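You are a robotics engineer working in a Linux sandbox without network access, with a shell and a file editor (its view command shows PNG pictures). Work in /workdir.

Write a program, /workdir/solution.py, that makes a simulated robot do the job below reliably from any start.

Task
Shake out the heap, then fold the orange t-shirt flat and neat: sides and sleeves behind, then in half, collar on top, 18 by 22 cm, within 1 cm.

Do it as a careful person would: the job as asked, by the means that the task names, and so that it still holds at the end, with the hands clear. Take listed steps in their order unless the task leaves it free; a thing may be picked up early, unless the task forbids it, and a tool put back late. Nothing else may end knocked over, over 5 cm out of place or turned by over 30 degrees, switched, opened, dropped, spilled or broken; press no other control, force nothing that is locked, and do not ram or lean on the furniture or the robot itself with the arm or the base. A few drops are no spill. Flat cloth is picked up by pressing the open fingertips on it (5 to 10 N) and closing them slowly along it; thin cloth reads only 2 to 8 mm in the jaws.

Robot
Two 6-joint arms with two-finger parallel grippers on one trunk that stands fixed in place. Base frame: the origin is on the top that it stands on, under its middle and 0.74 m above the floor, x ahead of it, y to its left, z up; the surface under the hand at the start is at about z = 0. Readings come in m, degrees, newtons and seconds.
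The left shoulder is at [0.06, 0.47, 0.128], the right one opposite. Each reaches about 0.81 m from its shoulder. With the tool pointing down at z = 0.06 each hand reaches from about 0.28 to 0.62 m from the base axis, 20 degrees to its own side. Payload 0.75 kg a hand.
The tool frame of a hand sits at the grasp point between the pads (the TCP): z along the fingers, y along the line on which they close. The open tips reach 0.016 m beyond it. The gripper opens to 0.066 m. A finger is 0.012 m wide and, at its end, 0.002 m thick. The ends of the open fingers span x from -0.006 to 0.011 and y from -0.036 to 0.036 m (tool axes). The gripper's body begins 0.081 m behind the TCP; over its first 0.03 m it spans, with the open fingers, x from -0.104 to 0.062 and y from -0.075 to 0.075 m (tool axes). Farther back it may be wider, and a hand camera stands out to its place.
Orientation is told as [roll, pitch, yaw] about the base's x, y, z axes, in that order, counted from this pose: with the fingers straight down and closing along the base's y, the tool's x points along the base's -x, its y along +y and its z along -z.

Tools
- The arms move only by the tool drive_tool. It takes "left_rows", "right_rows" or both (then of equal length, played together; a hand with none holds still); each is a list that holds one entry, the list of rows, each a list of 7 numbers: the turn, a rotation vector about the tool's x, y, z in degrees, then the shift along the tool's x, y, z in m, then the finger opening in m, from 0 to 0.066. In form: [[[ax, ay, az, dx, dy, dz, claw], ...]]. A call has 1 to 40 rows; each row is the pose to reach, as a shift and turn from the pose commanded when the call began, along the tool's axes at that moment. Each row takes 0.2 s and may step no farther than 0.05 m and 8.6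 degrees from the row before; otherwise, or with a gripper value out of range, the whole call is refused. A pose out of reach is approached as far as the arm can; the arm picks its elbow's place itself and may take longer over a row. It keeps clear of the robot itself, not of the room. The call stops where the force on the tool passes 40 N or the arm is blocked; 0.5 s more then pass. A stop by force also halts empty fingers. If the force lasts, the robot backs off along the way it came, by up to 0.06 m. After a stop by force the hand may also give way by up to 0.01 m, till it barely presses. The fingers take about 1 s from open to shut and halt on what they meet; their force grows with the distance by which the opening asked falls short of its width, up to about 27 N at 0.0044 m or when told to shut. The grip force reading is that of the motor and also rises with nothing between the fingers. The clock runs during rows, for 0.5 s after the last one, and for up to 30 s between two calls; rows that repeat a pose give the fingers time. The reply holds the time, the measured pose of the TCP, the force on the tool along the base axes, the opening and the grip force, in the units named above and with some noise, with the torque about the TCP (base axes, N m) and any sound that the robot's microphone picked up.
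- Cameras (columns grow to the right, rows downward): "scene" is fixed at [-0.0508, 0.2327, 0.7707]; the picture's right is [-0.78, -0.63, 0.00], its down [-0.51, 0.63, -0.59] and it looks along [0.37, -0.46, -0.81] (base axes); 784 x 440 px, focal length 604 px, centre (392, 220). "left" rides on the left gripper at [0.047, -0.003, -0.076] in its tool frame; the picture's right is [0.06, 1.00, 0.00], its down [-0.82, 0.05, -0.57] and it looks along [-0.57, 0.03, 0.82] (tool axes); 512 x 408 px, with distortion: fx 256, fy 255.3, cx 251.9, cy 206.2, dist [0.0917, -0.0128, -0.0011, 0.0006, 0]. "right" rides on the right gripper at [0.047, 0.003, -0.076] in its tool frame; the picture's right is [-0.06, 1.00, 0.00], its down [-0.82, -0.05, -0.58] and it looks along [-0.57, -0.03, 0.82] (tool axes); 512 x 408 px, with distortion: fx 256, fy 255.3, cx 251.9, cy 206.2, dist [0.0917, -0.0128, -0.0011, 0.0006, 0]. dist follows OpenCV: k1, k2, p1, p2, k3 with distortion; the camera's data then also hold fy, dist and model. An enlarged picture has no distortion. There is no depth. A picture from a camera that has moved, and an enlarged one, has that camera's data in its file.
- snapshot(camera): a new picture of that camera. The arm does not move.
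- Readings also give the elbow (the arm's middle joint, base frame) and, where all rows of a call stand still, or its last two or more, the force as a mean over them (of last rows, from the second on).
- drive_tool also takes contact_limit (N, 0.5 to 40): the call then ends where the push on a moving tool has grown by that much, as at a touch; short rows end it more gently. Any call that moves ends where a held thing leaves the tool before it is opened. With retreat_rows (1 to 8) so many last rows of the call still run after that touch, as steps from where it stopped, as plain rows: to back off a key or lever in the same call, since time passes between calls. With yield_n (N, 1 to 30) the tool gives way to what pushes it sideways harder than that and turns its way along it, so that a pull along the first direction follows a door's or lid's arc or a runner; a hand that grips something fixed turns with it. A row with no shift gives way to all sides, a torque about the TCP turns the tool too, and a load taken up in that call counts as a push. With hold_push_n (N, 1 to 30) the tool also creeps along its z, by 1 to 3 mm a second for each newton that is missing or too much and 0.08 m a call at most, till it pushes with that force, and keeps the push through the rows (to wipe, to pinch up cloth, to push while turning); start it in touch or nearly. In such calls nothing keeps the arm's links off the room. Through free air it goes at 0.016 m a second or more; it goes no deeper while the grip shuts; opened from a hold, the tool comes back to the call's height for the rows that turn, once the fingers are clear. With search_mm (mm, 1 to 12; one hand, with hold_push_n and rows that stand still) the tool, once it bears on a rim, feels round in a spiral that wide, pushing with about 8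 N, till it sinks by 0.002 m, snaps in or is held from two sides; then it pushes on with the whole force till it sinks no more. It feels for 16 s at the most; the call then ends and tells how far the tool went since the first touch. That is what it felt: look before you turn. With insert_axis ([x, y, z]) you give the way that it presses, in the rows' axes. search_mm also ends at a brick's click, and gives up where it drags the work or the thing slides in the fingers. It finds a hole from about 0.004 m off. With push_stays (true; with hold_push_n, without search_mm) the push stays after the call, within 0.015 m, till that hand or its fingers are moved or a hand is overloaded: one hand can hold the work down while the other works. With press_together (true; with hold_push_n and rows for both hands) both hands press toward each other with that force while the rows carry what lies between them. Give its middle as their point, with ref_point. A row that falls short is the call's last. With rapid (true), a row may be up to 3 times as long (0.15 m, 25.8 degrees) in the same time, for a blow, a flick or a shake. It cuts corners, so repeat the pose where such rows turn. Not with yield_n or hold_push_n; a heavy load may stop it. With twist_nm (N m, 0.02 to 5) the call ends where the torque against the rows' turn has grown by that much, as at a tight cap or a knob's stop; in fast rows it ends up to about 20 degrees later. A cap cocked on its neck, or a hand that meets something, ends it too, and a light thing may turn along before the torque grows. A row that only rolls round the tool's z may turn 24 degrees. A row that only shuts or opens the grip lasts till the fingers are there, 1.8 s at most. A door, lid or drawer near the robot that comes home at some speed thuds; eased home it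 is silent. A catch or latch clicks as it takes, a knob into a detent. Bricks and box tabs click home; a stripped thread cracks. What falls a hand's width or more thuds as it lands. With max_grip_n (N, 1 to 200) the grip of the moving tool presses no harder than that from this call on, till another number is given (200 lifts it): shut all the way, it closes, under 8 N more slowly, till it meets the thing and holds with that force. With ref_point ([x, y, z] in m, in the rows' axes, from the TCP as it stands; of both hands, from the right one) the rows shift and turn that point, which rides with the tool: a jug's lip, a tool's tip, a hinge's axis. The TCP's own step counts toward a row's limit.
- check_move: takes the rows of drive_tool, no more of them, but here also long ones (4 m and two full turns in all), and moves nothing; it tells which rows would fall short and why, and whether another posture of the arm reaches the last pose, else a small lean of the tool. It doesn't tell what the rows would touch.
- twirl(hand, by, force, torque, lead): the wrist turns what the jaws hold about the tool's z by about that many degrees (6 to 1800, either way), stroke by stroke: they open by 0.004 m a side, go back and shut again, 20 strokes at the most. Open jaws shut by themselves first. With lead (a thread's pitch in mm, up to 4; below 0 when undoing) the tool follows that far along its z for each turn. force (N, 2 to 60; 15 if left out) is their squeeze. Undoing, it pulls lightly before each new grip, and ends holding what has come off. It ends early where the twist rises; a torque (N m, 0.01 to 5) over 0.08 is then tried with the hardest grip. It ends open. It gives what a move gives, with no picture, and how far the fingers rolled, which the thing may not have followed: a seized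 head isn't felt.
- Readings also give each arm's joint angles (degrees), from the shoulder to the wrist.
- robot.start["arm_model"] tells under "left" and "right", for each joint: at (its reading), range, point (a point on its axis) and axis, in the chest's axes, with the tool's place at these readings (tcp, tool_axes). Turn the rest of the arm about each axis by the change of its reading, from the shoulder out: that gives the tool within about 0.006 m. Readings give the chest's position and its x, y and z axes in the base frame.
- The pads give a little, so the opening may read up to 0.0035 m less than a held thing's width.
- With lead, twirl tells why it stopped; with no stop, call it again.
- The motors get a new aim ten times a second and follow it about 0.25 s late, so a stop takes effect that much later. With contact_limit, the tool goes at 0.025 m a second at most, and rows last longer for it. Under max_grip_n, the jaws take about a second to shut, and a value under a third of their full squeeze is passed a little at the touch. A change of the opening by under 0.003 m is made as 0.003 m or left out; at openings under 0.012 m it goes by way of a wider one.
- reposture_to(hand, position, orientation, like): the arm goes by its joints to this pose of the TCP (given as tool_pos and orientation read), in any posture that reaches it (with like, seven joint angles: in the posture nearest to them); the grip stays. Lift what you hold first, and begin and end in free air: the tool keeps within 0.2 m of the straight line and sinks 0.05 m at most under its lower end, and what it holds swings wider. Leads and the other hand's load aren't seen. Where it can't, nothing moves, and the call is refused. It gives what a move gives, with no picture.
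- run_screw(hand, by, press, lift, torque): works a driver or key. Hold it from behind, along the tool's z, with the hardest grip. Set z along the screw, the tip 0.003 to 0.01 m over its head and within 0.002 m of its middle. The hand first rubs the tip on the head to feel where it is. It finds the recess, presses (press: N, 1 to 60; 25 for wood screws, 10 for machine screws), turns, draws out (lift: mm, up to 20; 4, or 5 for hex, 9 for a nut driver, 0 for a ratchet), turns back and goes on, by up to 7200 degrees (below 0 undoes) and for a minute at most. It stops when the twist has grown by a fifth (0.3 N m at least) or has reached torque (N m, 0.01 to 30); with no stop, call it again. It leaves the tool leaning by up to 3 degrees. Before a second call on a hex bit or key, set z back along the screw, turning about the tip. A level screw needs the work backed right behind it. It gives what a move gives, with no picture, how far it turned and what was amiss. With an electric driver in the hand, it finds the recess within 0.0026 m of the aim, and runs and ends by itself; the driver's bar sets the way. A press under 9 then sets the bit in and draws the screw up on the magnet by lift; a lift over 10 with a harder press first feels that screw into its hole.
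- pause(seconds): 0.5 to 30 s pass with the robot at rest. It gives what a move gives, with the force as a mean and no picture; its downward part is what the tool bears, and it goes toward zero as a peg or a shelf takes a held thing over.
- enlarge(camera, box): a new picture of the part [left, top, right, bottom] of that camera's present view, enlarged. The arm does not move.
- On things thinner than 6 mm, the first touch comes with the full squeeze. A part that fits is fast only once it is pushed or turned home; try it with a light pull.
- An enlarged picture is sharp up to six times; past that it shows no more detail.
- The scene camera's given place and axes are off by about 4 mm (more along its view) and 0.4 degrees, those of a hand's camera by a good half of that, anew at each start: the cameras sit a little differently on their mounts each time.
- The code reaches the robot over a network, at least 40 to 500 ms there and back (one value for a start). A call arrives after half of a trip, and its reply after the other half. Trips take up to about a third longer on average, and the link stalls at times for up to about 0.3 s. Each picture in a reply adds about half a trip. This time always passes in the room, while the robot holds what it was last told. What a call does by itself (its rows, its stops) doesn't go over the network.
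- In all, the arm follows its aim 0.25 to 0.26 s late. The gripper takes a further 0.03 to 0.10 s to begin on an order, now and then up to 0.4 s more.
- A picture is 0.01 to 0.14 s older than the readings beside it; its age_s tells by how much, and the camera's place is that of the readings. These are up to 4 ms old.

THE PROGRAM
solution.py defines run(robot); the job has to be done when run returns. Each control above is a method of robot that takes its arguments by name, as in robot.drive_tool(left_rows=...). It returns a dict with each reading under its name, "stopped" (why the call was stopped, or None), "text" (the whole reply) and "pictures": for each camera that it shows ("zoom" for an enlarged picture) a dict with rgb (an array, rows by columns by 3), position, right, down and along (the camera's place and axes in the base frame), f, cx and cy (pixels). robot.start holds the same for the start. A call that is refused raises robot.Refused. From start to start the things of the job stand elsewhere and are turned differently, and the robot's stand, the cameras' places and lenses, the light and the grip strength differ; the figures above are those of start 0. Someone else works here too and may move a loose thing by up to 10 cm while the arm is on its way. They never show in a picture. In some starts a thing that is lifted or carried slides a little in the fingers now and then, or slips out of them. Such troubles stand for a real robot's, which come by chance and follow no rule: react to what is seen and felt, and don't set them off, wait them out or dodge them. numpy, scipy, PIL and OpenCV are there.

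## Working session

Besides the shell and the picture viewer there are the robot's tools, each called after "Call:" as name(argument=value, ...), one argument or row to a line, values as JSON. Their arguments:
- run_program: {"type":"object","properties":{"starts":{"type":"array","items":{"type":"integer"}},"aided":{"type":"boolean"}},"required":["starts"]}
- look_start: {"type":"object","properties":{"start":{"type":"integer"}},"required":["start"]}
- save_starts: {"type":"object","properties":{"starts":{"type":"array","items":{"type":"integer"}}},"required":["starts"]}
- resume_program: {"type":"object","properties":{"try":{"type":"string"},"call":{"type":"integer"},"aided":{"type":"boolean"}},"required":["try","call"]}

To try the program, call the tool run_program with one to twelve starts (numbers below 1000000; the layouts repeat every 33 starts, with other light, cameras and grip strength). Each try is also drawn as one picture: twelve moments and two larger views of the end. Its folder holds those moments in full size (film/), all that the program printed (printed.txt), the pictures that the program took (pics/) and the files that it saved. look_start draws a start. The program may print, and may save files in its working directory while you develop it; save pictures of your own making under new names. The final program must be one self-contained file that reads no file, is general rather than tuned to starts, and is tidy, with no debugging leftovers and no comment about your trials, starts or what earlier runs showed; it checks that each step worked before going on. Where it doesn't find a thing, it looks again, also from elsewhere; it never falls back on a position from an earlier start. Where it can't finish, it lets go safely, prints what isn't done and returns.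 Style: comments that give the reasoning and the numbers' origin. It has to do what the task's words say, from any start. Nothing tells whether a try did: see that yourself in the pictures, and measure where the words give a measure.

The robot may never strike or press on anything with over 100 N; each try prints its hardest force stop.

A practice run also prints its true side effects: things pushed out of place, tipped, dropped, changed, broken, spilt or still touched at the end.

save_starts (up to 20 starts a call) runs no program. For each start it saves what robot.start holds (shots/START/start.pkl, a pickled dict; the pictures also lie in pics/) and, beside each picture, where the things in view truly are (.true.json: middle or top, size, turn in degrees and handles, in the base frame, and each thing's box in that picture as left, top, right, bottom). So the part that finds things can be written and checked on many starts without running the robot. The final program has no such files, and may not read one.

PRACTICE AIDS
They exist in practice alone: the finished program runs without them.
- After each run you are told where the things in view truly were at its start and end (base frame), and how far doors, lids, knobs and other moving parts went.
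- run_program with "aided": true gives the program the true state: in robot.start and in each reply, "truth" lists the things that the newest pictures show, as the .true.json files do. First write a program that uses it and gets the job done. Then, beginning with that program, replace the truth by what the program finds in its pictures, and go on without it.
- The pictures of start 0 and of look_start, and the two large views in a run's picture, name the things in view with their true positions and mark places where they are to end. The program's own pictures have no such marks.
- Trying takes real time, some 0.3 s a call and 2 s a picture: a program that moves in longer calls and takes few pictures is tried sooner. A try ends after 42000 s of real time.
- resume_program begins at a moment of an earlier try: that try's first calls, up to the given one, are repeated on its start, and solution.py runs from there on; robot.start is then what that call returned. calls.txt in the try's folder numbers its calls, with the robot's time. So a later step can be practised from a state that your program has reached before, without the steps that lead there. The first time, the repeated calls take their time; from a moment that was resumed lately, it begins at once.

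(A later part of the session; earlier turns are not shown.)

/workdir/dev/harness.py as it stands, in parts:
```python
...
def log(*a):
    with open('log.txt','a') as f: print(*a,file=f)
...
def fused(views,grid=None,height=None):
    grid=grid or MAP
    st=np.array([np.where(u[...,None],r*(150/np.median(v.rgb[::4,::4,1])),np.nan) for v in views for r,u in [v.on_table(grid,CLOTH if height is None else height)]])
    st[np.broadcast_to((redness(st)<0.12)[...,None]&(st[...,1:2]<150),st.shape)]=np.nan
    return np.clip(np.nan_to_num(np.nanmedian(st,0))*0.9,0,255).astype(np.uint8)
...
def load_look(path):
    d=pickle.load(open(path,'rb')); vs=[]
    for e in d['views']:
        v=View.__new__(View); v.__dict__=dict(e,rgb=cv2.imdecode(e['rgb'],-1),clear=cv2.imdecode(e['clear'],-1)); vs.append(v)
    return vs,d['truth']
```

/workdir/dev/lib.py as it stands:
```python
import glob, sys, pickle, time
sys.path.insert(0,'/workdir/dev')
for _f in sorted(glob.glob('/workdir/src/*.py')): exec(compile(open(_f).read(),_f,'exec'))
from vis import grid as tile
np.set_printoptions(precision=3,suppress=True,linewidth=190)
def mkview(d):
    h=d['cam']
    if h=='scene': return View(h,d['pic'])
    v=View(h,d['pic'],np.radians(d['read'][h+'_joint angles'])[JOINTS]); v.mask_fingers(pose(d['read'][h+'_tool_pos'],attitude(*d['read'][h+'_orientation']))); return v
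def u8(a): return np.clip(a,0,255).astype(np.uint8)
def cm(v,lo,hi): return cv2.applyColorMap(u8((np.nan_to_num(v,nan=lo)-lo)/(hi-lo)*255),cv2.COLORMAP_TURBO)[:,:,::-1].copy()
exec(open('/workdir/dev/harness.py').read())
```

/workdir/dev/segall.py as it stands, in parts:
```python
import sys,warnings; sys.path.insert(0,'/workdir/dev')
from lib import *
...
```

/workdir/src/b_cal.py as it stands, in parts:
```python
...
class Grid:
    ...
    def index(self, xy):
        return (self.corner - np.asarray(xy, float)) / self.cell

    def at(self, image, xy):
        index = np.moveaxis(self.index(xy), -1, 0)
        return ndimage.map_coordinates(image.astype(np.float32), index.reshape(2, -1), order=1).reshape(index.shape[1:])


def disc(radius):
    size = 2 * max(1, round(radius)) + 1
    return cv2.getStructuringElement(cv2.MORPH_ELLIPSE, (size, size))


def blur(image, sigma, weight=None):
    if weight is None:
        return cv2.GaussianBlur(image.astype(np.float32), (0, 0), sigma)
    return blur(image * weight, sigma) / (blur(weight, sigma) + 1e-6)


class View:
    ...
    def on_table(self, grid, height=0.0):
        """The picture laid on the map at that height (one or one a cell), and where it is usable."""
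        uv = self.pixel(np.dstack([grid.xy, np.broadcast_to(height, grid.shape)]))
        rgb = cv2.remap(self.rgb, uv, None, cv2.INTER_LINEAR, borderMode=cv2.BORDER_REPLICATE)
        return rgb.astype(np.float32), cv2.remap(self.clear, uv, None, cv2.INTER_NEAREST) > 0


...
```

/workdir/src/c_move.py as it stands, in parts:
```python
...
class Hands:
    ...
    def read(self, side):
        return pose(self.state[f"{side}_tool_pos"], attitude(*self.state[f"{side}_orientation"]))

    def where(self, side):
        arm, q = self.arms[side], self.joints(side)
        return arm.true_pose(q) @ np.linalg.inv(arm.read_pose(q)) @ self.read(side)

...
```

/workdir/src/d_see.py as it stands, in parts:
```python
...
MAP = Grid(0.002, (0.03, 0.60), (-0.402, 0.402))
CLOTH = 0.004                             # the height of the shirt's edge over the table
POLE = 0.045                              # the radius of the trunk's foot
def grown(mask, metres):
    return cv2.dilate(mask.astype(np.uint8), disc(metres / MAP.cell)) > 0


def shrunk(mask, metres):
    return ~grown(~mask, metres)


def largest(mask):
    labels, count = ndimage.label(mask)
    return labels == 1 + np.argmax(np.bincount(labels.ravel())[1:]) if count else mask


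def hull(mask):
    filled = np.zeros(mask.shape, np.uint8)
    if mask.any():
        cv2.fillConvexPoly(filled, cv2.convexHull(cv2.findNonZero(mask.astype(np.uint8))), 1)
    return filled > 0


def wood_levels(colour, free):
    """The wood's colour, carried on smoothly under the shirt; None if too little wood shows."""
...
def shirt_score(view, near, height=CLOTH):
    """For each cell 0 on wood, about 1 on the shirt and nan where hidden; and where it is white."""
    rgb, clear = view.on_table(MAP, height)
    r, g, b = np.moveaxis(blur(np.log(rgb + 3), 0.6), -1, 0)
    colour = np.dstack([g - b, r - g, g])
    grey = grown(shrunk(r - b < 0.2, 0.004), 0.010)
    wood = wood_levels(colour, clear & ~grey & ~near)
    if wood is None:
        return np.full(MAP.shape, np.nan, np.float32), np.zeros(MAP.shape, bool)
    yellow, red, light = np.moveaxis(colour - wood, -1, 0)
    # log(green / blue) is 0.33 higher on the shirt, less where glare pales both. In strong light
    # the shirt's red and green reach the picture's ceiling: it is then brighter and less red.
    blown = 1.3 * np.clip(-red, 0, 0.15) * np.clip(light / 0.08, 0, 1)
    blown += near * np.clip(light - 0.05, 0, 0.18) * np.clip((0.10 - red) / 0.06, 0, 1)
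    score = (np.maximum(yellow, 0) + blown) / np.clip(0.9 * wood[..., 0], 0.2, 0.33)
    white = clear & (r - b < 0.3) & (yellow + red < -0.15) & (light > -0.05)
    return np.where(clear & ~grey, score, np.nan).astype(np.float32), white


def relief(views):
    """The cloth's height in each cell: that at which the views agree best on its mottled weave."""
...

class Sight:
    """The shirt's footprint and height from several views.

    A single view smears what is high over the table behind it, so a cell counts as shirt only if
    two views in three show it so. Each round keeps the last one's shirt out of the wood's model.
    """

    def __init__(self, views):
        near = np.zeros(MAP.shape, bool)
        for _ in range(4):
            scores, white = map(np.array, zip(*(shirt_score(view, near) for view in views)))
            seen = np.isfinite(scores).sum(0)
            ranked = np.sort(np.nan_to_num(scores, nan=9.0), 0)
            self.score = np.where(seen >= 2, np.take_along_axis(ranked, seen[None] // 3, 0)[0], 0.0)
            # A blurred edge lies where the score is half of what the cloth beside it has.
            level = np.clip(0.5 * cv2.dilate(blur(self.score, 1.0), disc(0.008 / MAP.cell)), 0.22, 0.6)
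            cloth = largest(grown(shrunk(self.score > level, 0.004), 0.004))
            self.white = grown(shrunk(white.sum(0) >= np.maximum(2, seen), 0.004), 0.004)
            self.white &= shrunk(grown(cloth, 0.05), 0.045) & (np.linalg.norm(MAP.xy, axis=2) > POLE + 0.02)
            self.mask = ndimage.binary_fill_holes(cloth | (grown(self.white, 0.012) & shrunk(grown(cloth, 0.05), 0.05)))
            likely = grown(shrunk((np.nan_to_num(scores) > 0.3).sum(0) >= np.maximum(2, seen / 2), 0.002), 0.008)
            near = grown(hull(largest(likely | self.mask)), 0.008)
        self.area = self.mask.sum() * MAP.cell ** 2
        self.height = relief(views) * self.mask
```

```bash
cd /workdir; cat > dev/scores.py <<'E'
import sys; sys.path.insert(0,'/workdir/dev')
from lib import *
# scores.py file: each view's map and score
vs,t=load_look(sys.argv[1]); S=Sight(vs); near=grown(hull(S.mask),0.008); ims=[]
for v in vs:
    r,c=v.on_table(MAP,CLOTH); ims+=[u8(r*c[...,None])[::3,::3].repeat(2,0).repeat(2,1),cm(shirt_score(v,near)[0],0,1.2)[::3,::3].repeat(2,0).repeat(2,1)]
ims+=[cm(S.score,0,1.2)[::3,::3].repeat(2,0).repeat(2,1),cm(S.mask*1.0,0,1.2)[::3,::3].repeat(2,0).repeat(2,1)]
tile(ims,6)
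E
rm -f /tmp/m.png; python dev/scores.py runs/017_start0/look062_flop.pkl; cat dev/segall.py; sed -n 1,110p src/b_cal.py
```

```text
import sys,warnings; sys.path.insert(0,'/workdir/dev')
from lib import *
ims=[];D=[]
for f in sys.argv[2:]:
    vs,t=load_look(f); t0=time.time(); s=Sight(vs); dt=time.time()-t0
    im=cm(s.score,0,1.2)
    c,_=cv2.findContours(s.mask.astype(np.uint8),cv2.RETR_EXTERNAL,cv2.CHAIN_APPROX_NONE)
    for k in c: im[k[:,0,1],k[:,0,0]]=(255,255,255)
    if t:
        sd=(ndimage.distance_transform_edt(s.mask)-ndimage.distance_transform_edt(~s.mask)); sd=(sd-0.5*np.sign(sd))*2
        d=[float(MAP.at(sd,np.array(m[:2])[None])[0]) for m in t[0]['corners']]; D+=[(x,m[2]) for x,m in zip(d,t[0]['corners'])]
        for m in t[0]['corners']: cv2.circle(im,tuple(MAP.index(m[:2]).round().astype(int)[::-1].tolist()),2,(255,0,255),-1)
    im=cv2.resize(im[:,30:-30],None,fx=1600/int(sys.argv[1])/342,fy=1600/int(sys.argv[1])/342,interpolation=cv2.INTER_AREA)
    cv2.putText(im,f[5:-4].replace('start','').replace('look',''),(3,10),0,0.35,(255,255,255)); ims.append(im)
tile(ims,int(sys.argv[1])); D=np.array(D); print(dt,'inside by mm',np.percentile(D[:,0],[1,10,25,50,75,90,99]))


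# ---------------------------------------------------------------- pictures

class Grid:
    """A map of the table top: rows run along -x, columns along -y."""

    def __init__(self, cell, x=(0.03, 0.63), y=(-0.42, 0.42)):
        self.cell, self.corner = cell, np.array([x[1], y[1]])
        self.shape = (round((x[1] - x[0]) / cell), round((y[1] - y[0]) / cell))
        self.xy = self.place(np.moveaxis(np.indices(self.shape), 0, -1))

    def place(self, index):
        return self.corner - self.cell * np.asarray(index, float)

    def index(self, xy):
        return (self.corner - np.asarray(xy, float)) / self.cell

    def at(self, image, xy):
        index = np.moveaxis(self.index(xy), -1, 0)
        return ndimage.map_coordinates(image.astype(np.float32), index.reshape(2, -1), order=1).reshape(index.shape[1:])


def disc(radius):
    size = 2 * max(1, round(radius)) + 1
    return cv2.getStructuringElement(cv2.MORPH_ELLIPSE, (size, size))


def blur(image, sigma, weight=None):
    if weight is None:
        return cv2.GaussianBlur(image.astype(np.float32), (0, 0), sigma)
    return blur(image * weight, sigma) / (blur(weight, sigma) + 1e-6)


class View:
    """One picture, with its camera's place as read and as calibrated."""

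    def __init__(self, camera, picture, q=None):
        self.camera, self.q = camera, q
        self.rgb = np.ascontiguousarray(picture["rgb"], np.uint8)
        self.focal = np.array([picture["f"], picture.get("fy", picture["f"])])
        self.centre = np.array([picture["cx"], picture["cy"]])
        self.dist = np.array(picture["dist"] if picture.get("dist") is not None else np.zeros(5), float)
        u, _, vt = np.linalg.svd(np.array([picture[k] for k in ("right", "down", "along")]).T)
        self.read = pose(picture["position"], u @ vt)
        self.true = self.read.copy()
        self.own = np.zeros(6)                  # this view's small turn and shift beyond the arm's offsets
        self.clear = np.ones(self.rgb.shape[:2], np.uint8)

    def mask_fingers(self, tool, opening=WIDE):
        """Each open finger covers a wedge from its tip down to a corner of the picture."""
        for side in (-1, 1):
            tip = self.pixel(tool[:3, :3] @ [0.008, side * (opening / 2 - 0.004), TIP + 0.003] + tool[:3, 3], self.read)
            wedge = np.array([[0, -8], [300, 12], [300, 400], [105, 400], [-3, 30]]) * [side, 1] + tip
            cv2.fillPoly(self.clear, [np.round(wedge).astype(np.int32)], 0)

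    def pixel(self, points, T=None):
        T = self.true if T is None else T
        local = (np.asarray(points, np.float32) - T[:3, 3].astype(np.float32)) @ T[:3, :3].astype(np.float32)
        depth = np.maximum(local[..., 2], 1e-3)
        x, y = np.clip(local[..., 0] / depth, -1.5, 1.5), np.clip(local[..., 1] / depth, -1.5, 1.5)
        k1, k2, p1, p2, k3 = self.dist.astype(np.float32)
        r2 = x * x + y * y
        bend = 1 + r2 * (k1 + r2 * (k2 + r2 * k3))
        bent = np.stack([x * bend + 2 * p1 * x * y + p2 * (r2 + 2 * x * x),
                         y * bend + p1 * (r2 + 2 * y * y) + 2 * p2 * x * y], -1)
        return (self.centre - 0.5 + self.focal * bent).astype(np.float32)

    def rays(self, points):
        """Directions, in the camera's axes, in which it sees these points."""
        return (points - self.true[:3, 3]) @ self.true[:3, :3]

    def on_table(self, grid, height=0.0):
        """The picture laid on the map at that height (one or one a cell), and where it is usable."""
        uv = self.pixel(np.dstack([grid.xy, np.broadcast_to(height, grid.shape)]))
        rgb = cv2.remap(self.rgb, uv, None, cv2.INTER_LINEAR, borderMode=cv2.BORDER_REPLICATE)
        return rgb.astype(np.float32), cv2.remap(self.clear, uv, None, cv2.INTER_NEAREST) > 0


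def redness(rgb):
    """log(red / blue): about 0.7 on the wood, 1.2 on the shirt and 0 on the robot."""
    return np.log((rgb[..., 0] + 3) / (rgb[..., 2] + 3))


def texture(rgb, usable, cell):
    """Detail between 1.5 and 6 mm (weave, grain, crumbs, seams) at an even contrast."""
    robot = (blur(redness(rgb), 1.0) < 0.25) & (rgb[..., 1] < 215)
    robot = cv2.morphologyEx(robot.astype(np.uint8), cv2.MORPH_OPEN, disc(0.004 / cell))
    weight = cv2.erode((usable & (robot == 0)).astype(np.uint8), disc(0.005 / cell)).astype(np.float32)
    light = np.log(rgb[..., 1] + 10)
    fine = max(0.0013, 0.8 * cell) / cell
    detail = blur(light, fine, weight) - blur(light, 4 * fine, weight)
    return weight * detail / np.sqrt(blur(detail ** 2, 5 * fine, weight) + 0.004 ** 2), weight


def orange_blob(view, grid):
    """The largest patch that is clearly redder than the wood round it, or None."""
    rgb, usable = view.on_table(grid)
    red = blur(redness(rgb), 1.0)
    usable = usable & (red > 0.1)
    if usable.sum() * grid.cell ** 2 < 0.05:
        return None
    terms = np.dstack([np.ones(grid.shape), grid.xy, blur(np.log(rgb[..., 1] + 10), 0.03 / grid.cell, usable)])
    wood = usable
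    for _ in range(4):
        over = red - terms @ np.linalg.lstsq(terms[wood], red[wood], rcond=None)[0]
        wood = usable & (over < 0.1) & (over > -0.2)
    blob = cv2.morphologyEx((usable & (over > 0.25)).astype(np.uint8), cv2.MORPH_OPEN, disc(1))
    labels, count = ndimage.label(cv2.morphologyEx(blob, cv2.MORPH_CLOSE, disc(0.02 / grid.cell)))
    if count == 0:
```

View /tmp/m.png

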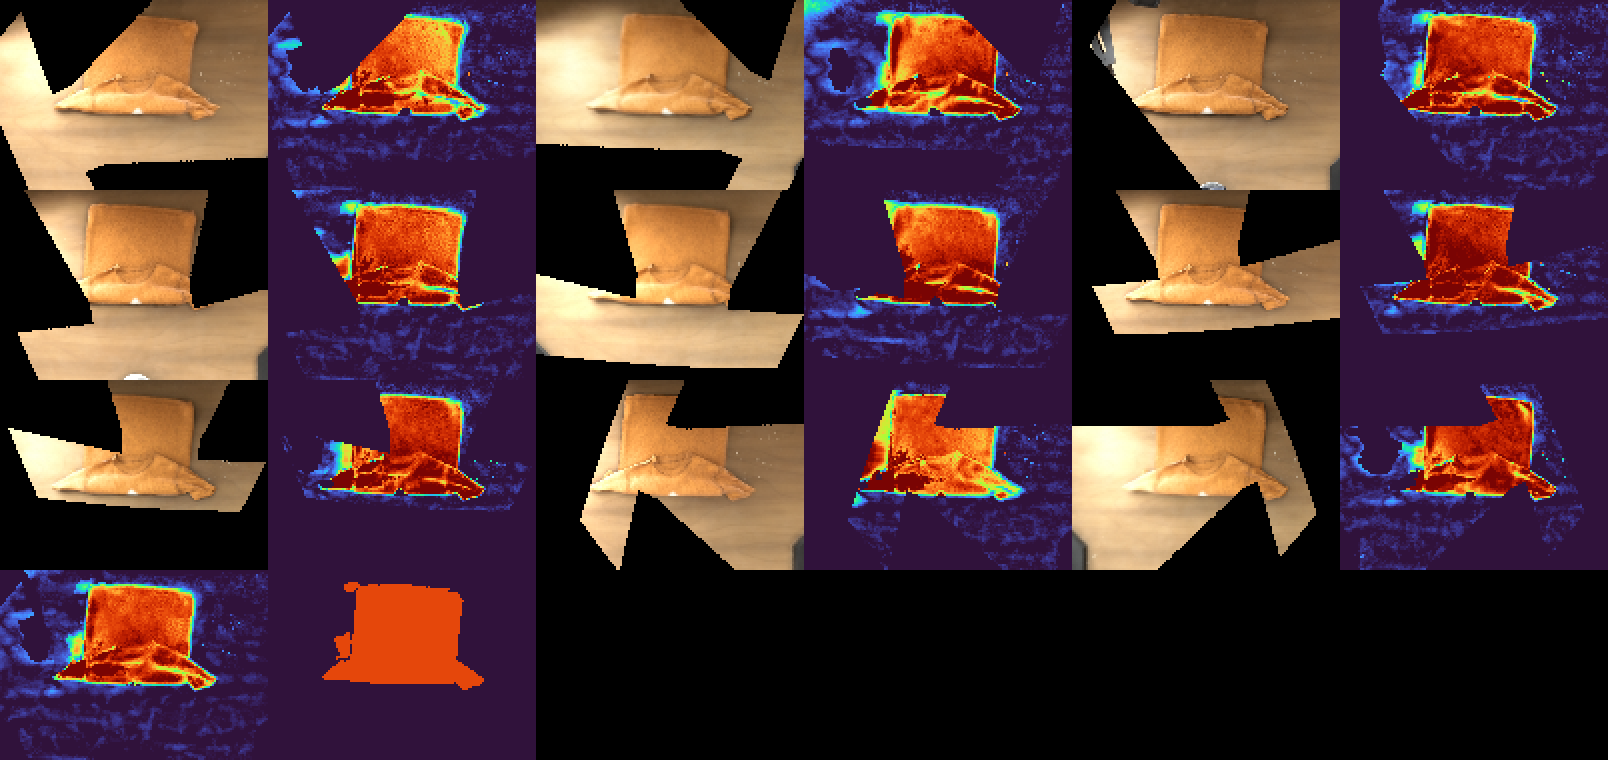

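```bash
cd /workdir; cat > /tmp/t.py <<'E'
import sys; sys.path.insert(0,'/workdir/dev')
from lib import *
ims=[]
for f in sys.argv[1:]:
    vs,t=load_look(f); S=Sight(vs); near=grown(hull(S.mask),0.008); L=[]
    for v in vs:
        rgb,clear=v.on_table(MAP,CLOTH); r,g,b=np.moveaxis(blur(np.log(rgb+3),0.6),-1,0); colour=np.dstack([g-b,r-g,g]); grey=grown(shrunk(r-b<0.2,0.004),0.010)
        wood=wood_levels(colour,clear&~grey&~near)
        if wood is None: continue
        light=np.log(rgb[...,1]+10); fine=blur(light,0.7)-blur(light,2.5); 
        L.append(np.where((clear&~grey)[...,None],np.dstack([colour,colour-wood,fine,np.log(rgb[...,2]+10)]),np.nan))
    M=np.nanmedian(L,0); fine=np.nan_to_num(np.nanmean(np.array(L)[...,6],0))
    J=[blur(a*b,3) for a,b in [(np.gradient(fine)[0],)*2,(np.gradient(fine)[1],)*2,np.gradient(fine)]]
    small=np.sqrt(np.maximum((J[0]+J[1])/2-np.hypot((J[0]-J[1])/2,J[2]),0))
    ims+=[cm(M[...,0],0.1,1.0),cm(M[...,1],0,0.7),cm(M[...,3],-0.1,0.4),cm(M[...,4],-0.25,0.25),cm(M[...,5],-0.3,0.3),cm(small,0,0.004)]
tile([i[:,66:336] for i in ims],6)
E
rm -f /tmp/m.png; python /tmp/t.py runs/017_start0/look062_flop.pkl runs/017_start11/look061_flat.pkl runs/017_start11/look153*.pkl runs/017_start6/look065_flat.pkl runs/017_start3/look061_flat.pkl
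```

```text
(no output)
```

View /tmp/m.png

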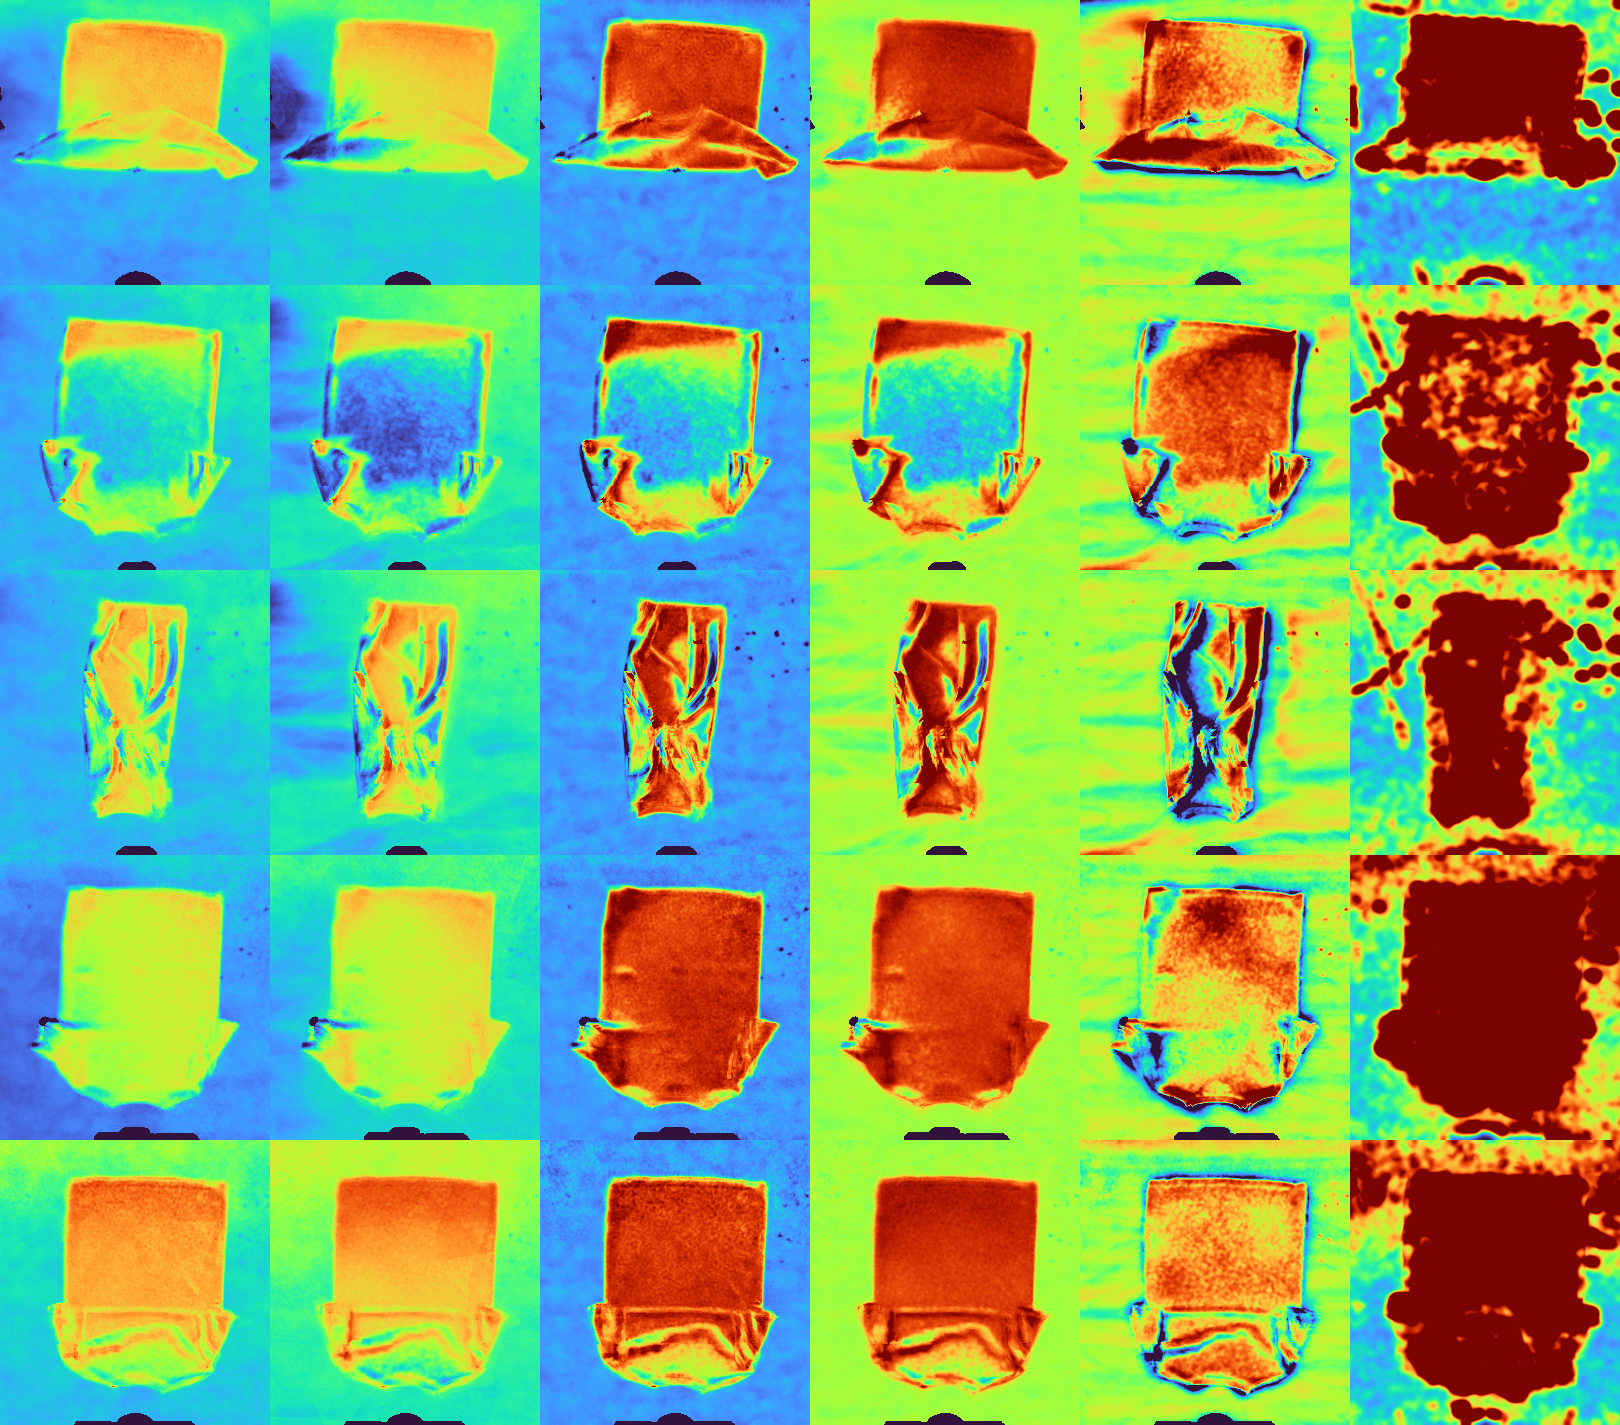

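```bash
cd /workdir; python - <<'E'
s=open('src/d_see.py').read()
s=s.replace('''class Sight:
''','''def edged(views, score):
    """The cells that the sharpest edge of colour puts with the sure cloth rather than the sure wood."""
    total, count = 0.0, 0.0
    for view in views:
        rgb, clear = view.on_table(MAP, CLOTH)
        r, g, b = np.moveaxis(blur(np.log(rgb + 3), 0.8), -1, 0)
        clear = shrunk(clear & ~shrunk(r - b < 0.2, 0.004), 0.008)
        steps = [np.hypot(*np.gradient(layer)) for layer in (g - b, r - g, 0.3 * g)]
        total, count = total + clear * sum(steps), count + clear
    markers = 2 * shrunk(score > 0.85, 0.002) + 1 * shrunk(score < 0.2, 0.004)
    steepness = np.clip(3000 * total / np.maximum(count, 1), 0, 255).astype(np.uint8)
    return ndimage.watershed_ift(steepness, markers.astype(np.int16)) == 2


class Sight:
''')
open('/tmp/d_see_new.py','w').write(s)
E
cat > /tmp/t.py <<'E'
import sys; sys.path.insert(0,'/workdir/dev')
from lib import *
def steep(views):
    total, count = 0.0, 0.0
    for view in views:
        rgb, clear = view.on_table(MAP, CLOTH)
        r, g, b = np.moveaxis(blur(np.log(rgb + 3), 0.8), -1, 0)
        clear = shrunk(clear & ~shrunk(r - b < 0.2, 0.004), 0.008)
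        steps = [np.hypot(*np.gradient(layer)) for layer in (g - b, r - g, 0.3 * g)]
        total, count = total + clear * sum(steps), count + clear
    return total/np.maximum(count,1)
ims=[]
for f in sys.argv[1:]:
    vs,t=load_look(f); S=Sight(vs); st=steep(vs)
    ims+=[cm(S.score,0,1.2),cm(st,0,0.05)]
    wood=ndimage.binary_propagation(~grown(S.mask,0.004)&(st<0.016),mask=(st<0.016)&(S.score<0.85))
    m=ndimage.binary_fill_holes(largest(grown(shrunk(S.mask&~grown(wood,0.002),0.004),0.006)))&S.mask
    ims+=[cm(0.5*S.mask+0.5*m,0,1)]
tile([i[:,66:336] for i in ims],6)
E
rm -f /tmp/m.png; python /tmp/t.py runs/017_start0/look062_flop.pkl runs/017_start0/look102*.pkl runs/017_start11/look061_flat.pkl runs/017_start11/look153*.pkl runs/017_start11/look176*.pkl runs/016_start0/look*flat.pkl runs/017_start6/look065_flat.pkl runs/017_start3/look084*.pkl runs/017_start1/look176*.pkl runs/017_start11/look038*.pkl
```

```text
(no output)
```

View /tmp/m.png

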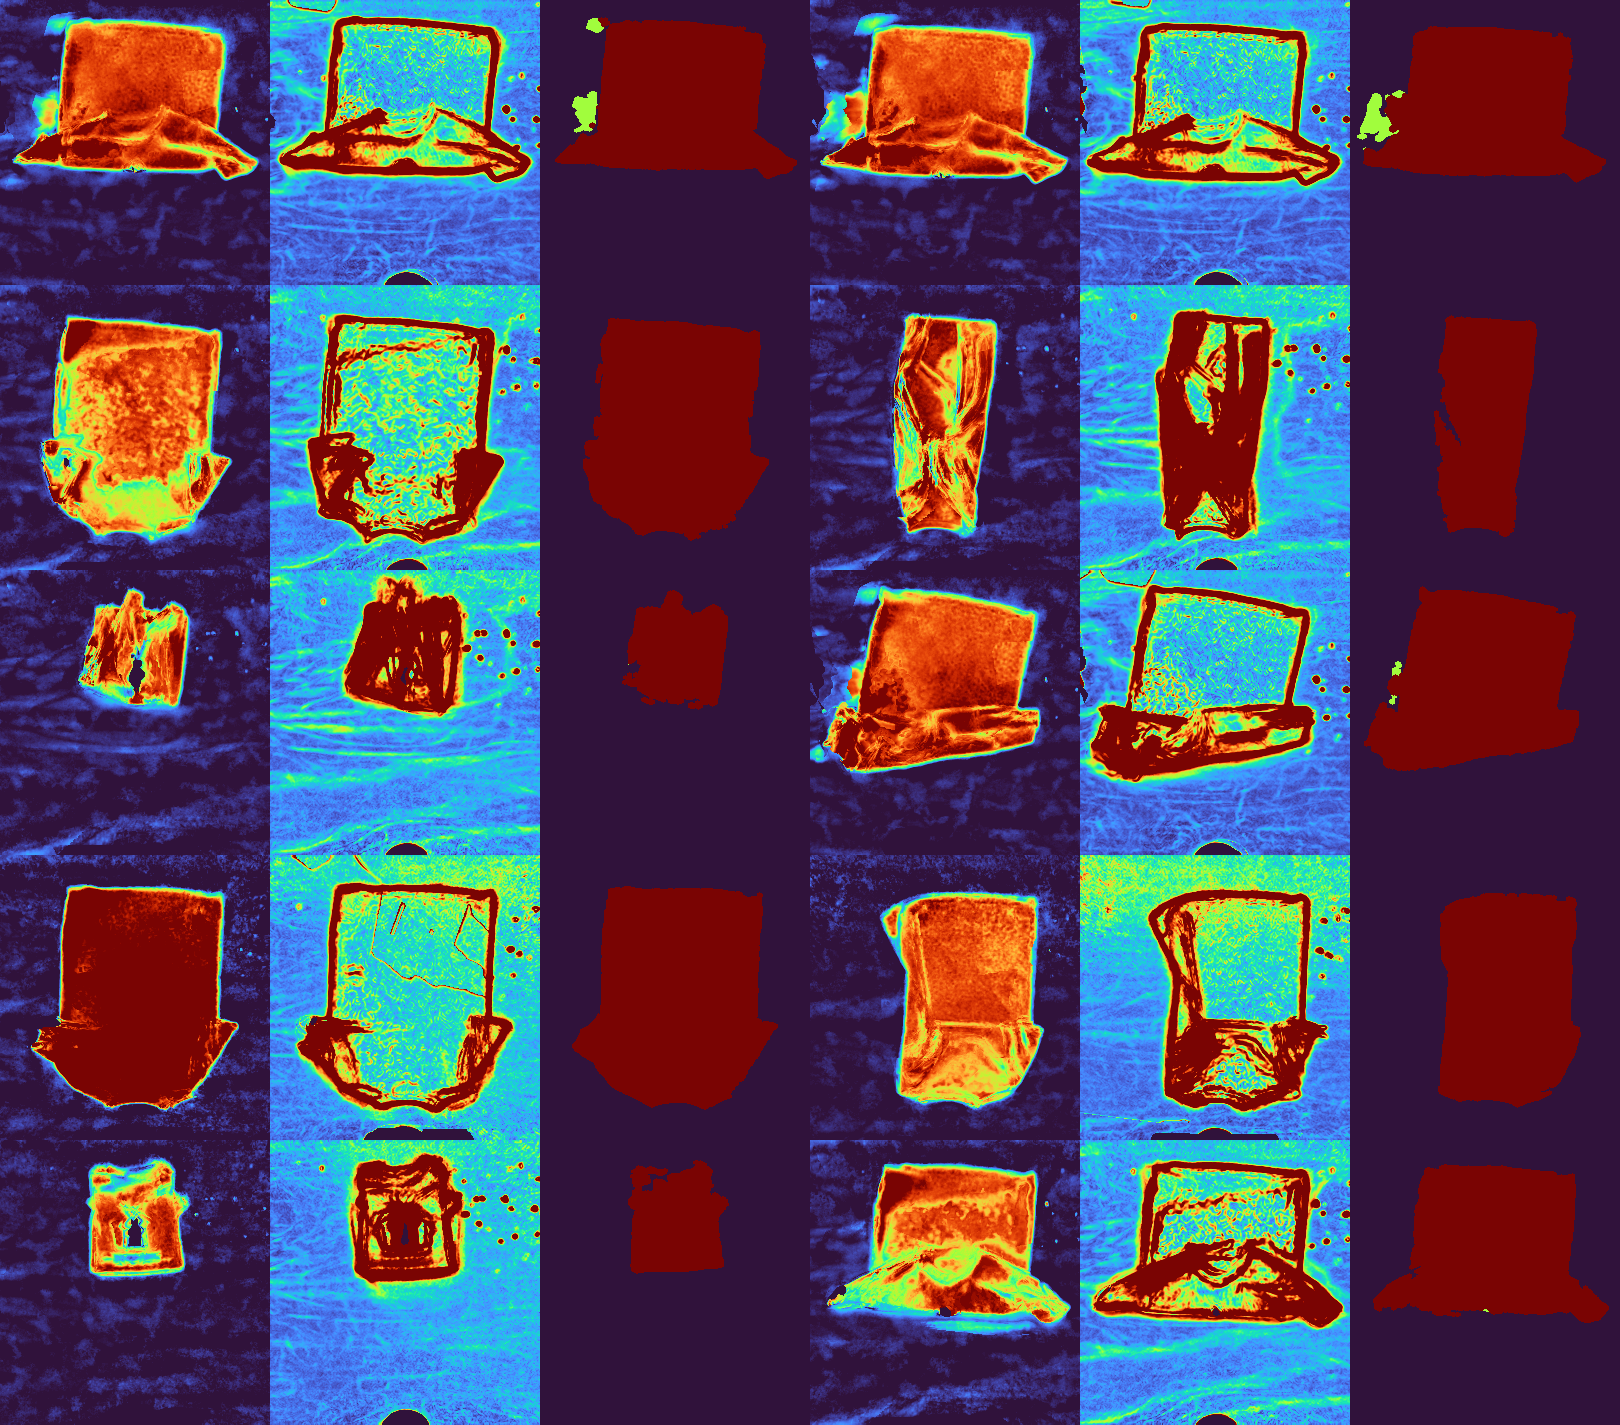

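```bash
cd /workdir; cp src/d_see.py /tmp/d_see_old.py; python - <<'E'
s=open('src/d_see.py').read()
a=s.index('class Sight:')
s=s[:a]+'''def steepness(views):
    """How sharply the colour changes from cell to cell: under 0.03 on wood, over 0.05 at the shirt's rim."""
    total, count = 0.0, 0.0
    for view in views:
        rgb, clear = view.on_table(MAP, CLOTH)
        r, g, b = np.moveaxis(blur(np.log(rgb + 3), 0.8), -1, 0)
        clear = shrunk(clear & ~shrunk(r - b < 0.2, 0.004), 0.008)
        total = total + clear * sum(np.hypot(*np.gradient(layer)) for layer in (g - b, r - g, 0.3 * g))
        count = count + clear
    return total / np.maximum(count, 1)


class Sight:
    """The shirt's footprint and height from several views.

    A single view smears what is high over the table behind it, so a cell counts as shirt only if
    two views in three show it so. The first round finds what the rim encloses; the second keeps
    that out of the wood's model, and looks for the shirt there alone.
    """

    def __init__(self, views):
        near, steep = np.zeros(MAP.shape, bool), steepness(views)
        rim = opened(steep > max(0.036, 1.5 * np.median(steep)), 0.002) & (np.linalg.norm(MAP.xy, axis=2) > POLE + 0.015)
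        for _ in range(2):
            scores, white = map(np.array, zip(*(shirt_score(view, near) for view in views)))
            seen = np.isfinite(scores).sum(0)
            ranked = np.sort(np.nan_to_num(scores, nan=9.0), 0)
            self.score = np.where(seen >= 2, np.take_along_axis(ranked, seen[None] // 3, 0)[0], 0.0)
            if not near.any():
                sure = largest(opened(self.score > 0.6, 0.004))
                near = opened(ndimage.binary_fill_holes(closed(rim | sure, 0.004)), 0.006)
                near = grown(ndimage.binary_propagation(sure & near, mask=near), 0.004)
        # A blurred edge lies where the score is half of what the cloth beside it has.
        level = np.clip(0.5 * cv2.dilate(blur(self.score, 1.0), disc(0.008 / MAP.cell)), 0.22, 0.6)
        cloth = largest(closed(opened(near & (self.score > level), 0.004), 0.006))
        self.white = opened(white.sum(0) >= np.maximum(2, seen), 0.004) & near & closed(cloth, 0.05)
        self.mask = ndimage.binary_fill_holes(cloth | (grown(self.white, 0.012) & closed(cloth, 0.05)))
        self.near, self.area = near, self.mask.sum() * MAP.cell ** 2
        self.height = relief(views) * self.mask
'''
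s=s.replace('''def largest(mask):''','''def opened(mask, metres):
    """Without the parts narrower than twice that."""
    return grown(shrunk(mask, metres), metres)


def closed(mask, metres):
    """With the gaps narrower than twice that filled."""
    count = round(metres / MAP.cell) + 1
    return shrunk(grown(np.pad(mask, count), metres), metres)[count:-count, count:-count]


def largest(mask):''').replace("grown(shrunk(r - b < 0.2, 0.004), 0.010)","grown(shrunk(r - b < 0.2, 0.004), 0.010)")
open('src/d_see.py','w').write(s)
E
cat > dev/segcmp.py <<'E'
import sys; sys.path.insert(0,'/workdir/dev')
from lib import *
# segcmp.py old_source files...: the looks whose masks differ most
New=Sight; relief=lambda v:np.zeros(MAP.shape); g=dict(globals()); exec(open(sys.argv[1]).read(),g); g['relief']=relief; Old=g['Sight']; R=[]; D=[]
for f in sys.argv[2:]:
    vs,t=load_look(f); a,b=Old(vs),New(vs); d=opened(a.mask^b.mask,0.002).sum()
    if t:
        for m in t[0]['corners']:
            if m[2]<0.012: D.append([float(MAP.at((lambda sd:(sd-0.5*np.sign(sd))*2)(ndimage.distance_transform_edt(s.mask)-ndimage.distance_transform_edt(~s.mask)),np.array(m[:2])[None])[0]) for s in (a,b)])
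    im=fused(vs).copy()
    for m,c in ((b.near,(90,90,90)),(a.mask,(255,0,0)),(b.mask,(0,0,255))):
        for k in cv2.findContours(m.astype(np.uint8),cv2.RETR_EXTERNAL,cv2.CHAIN_APPROX_NONE)[0]: im[k[:,0,1],k[:,0,0]]=c
    im=im[:,66:336].copy(); cv2.putText(im,f[5:-4].replace('start','').replace('look','')+f' {d}',(3,280),0,0.4,(0,0,0)); R.append((d,im))
R.sort(key=lambda r:-r[0]); tile([r[1] for r in R[:24]],6); print(len(R),np.percentile(D,[1,5,25,50,75,95,99],axis=0).T)
E
rm -f /tmp/m.png; time python dev/segcmp.py /tmp/d_see_old.py runs/017_*/look*.pkl runs/016_start{0,11}/look*.pkl runs/01[34]_start6/look*.pkl
```

```text
104 [[-18.22  -10.091  -5.86   -3.472  -0.707   3.      6.   ]
 [-12.13   -9.7    -6.     -3.472  -0.707   3.      5.462]]
real	3m16.638s
user	3m41.057s
sys	0m17.802s
```

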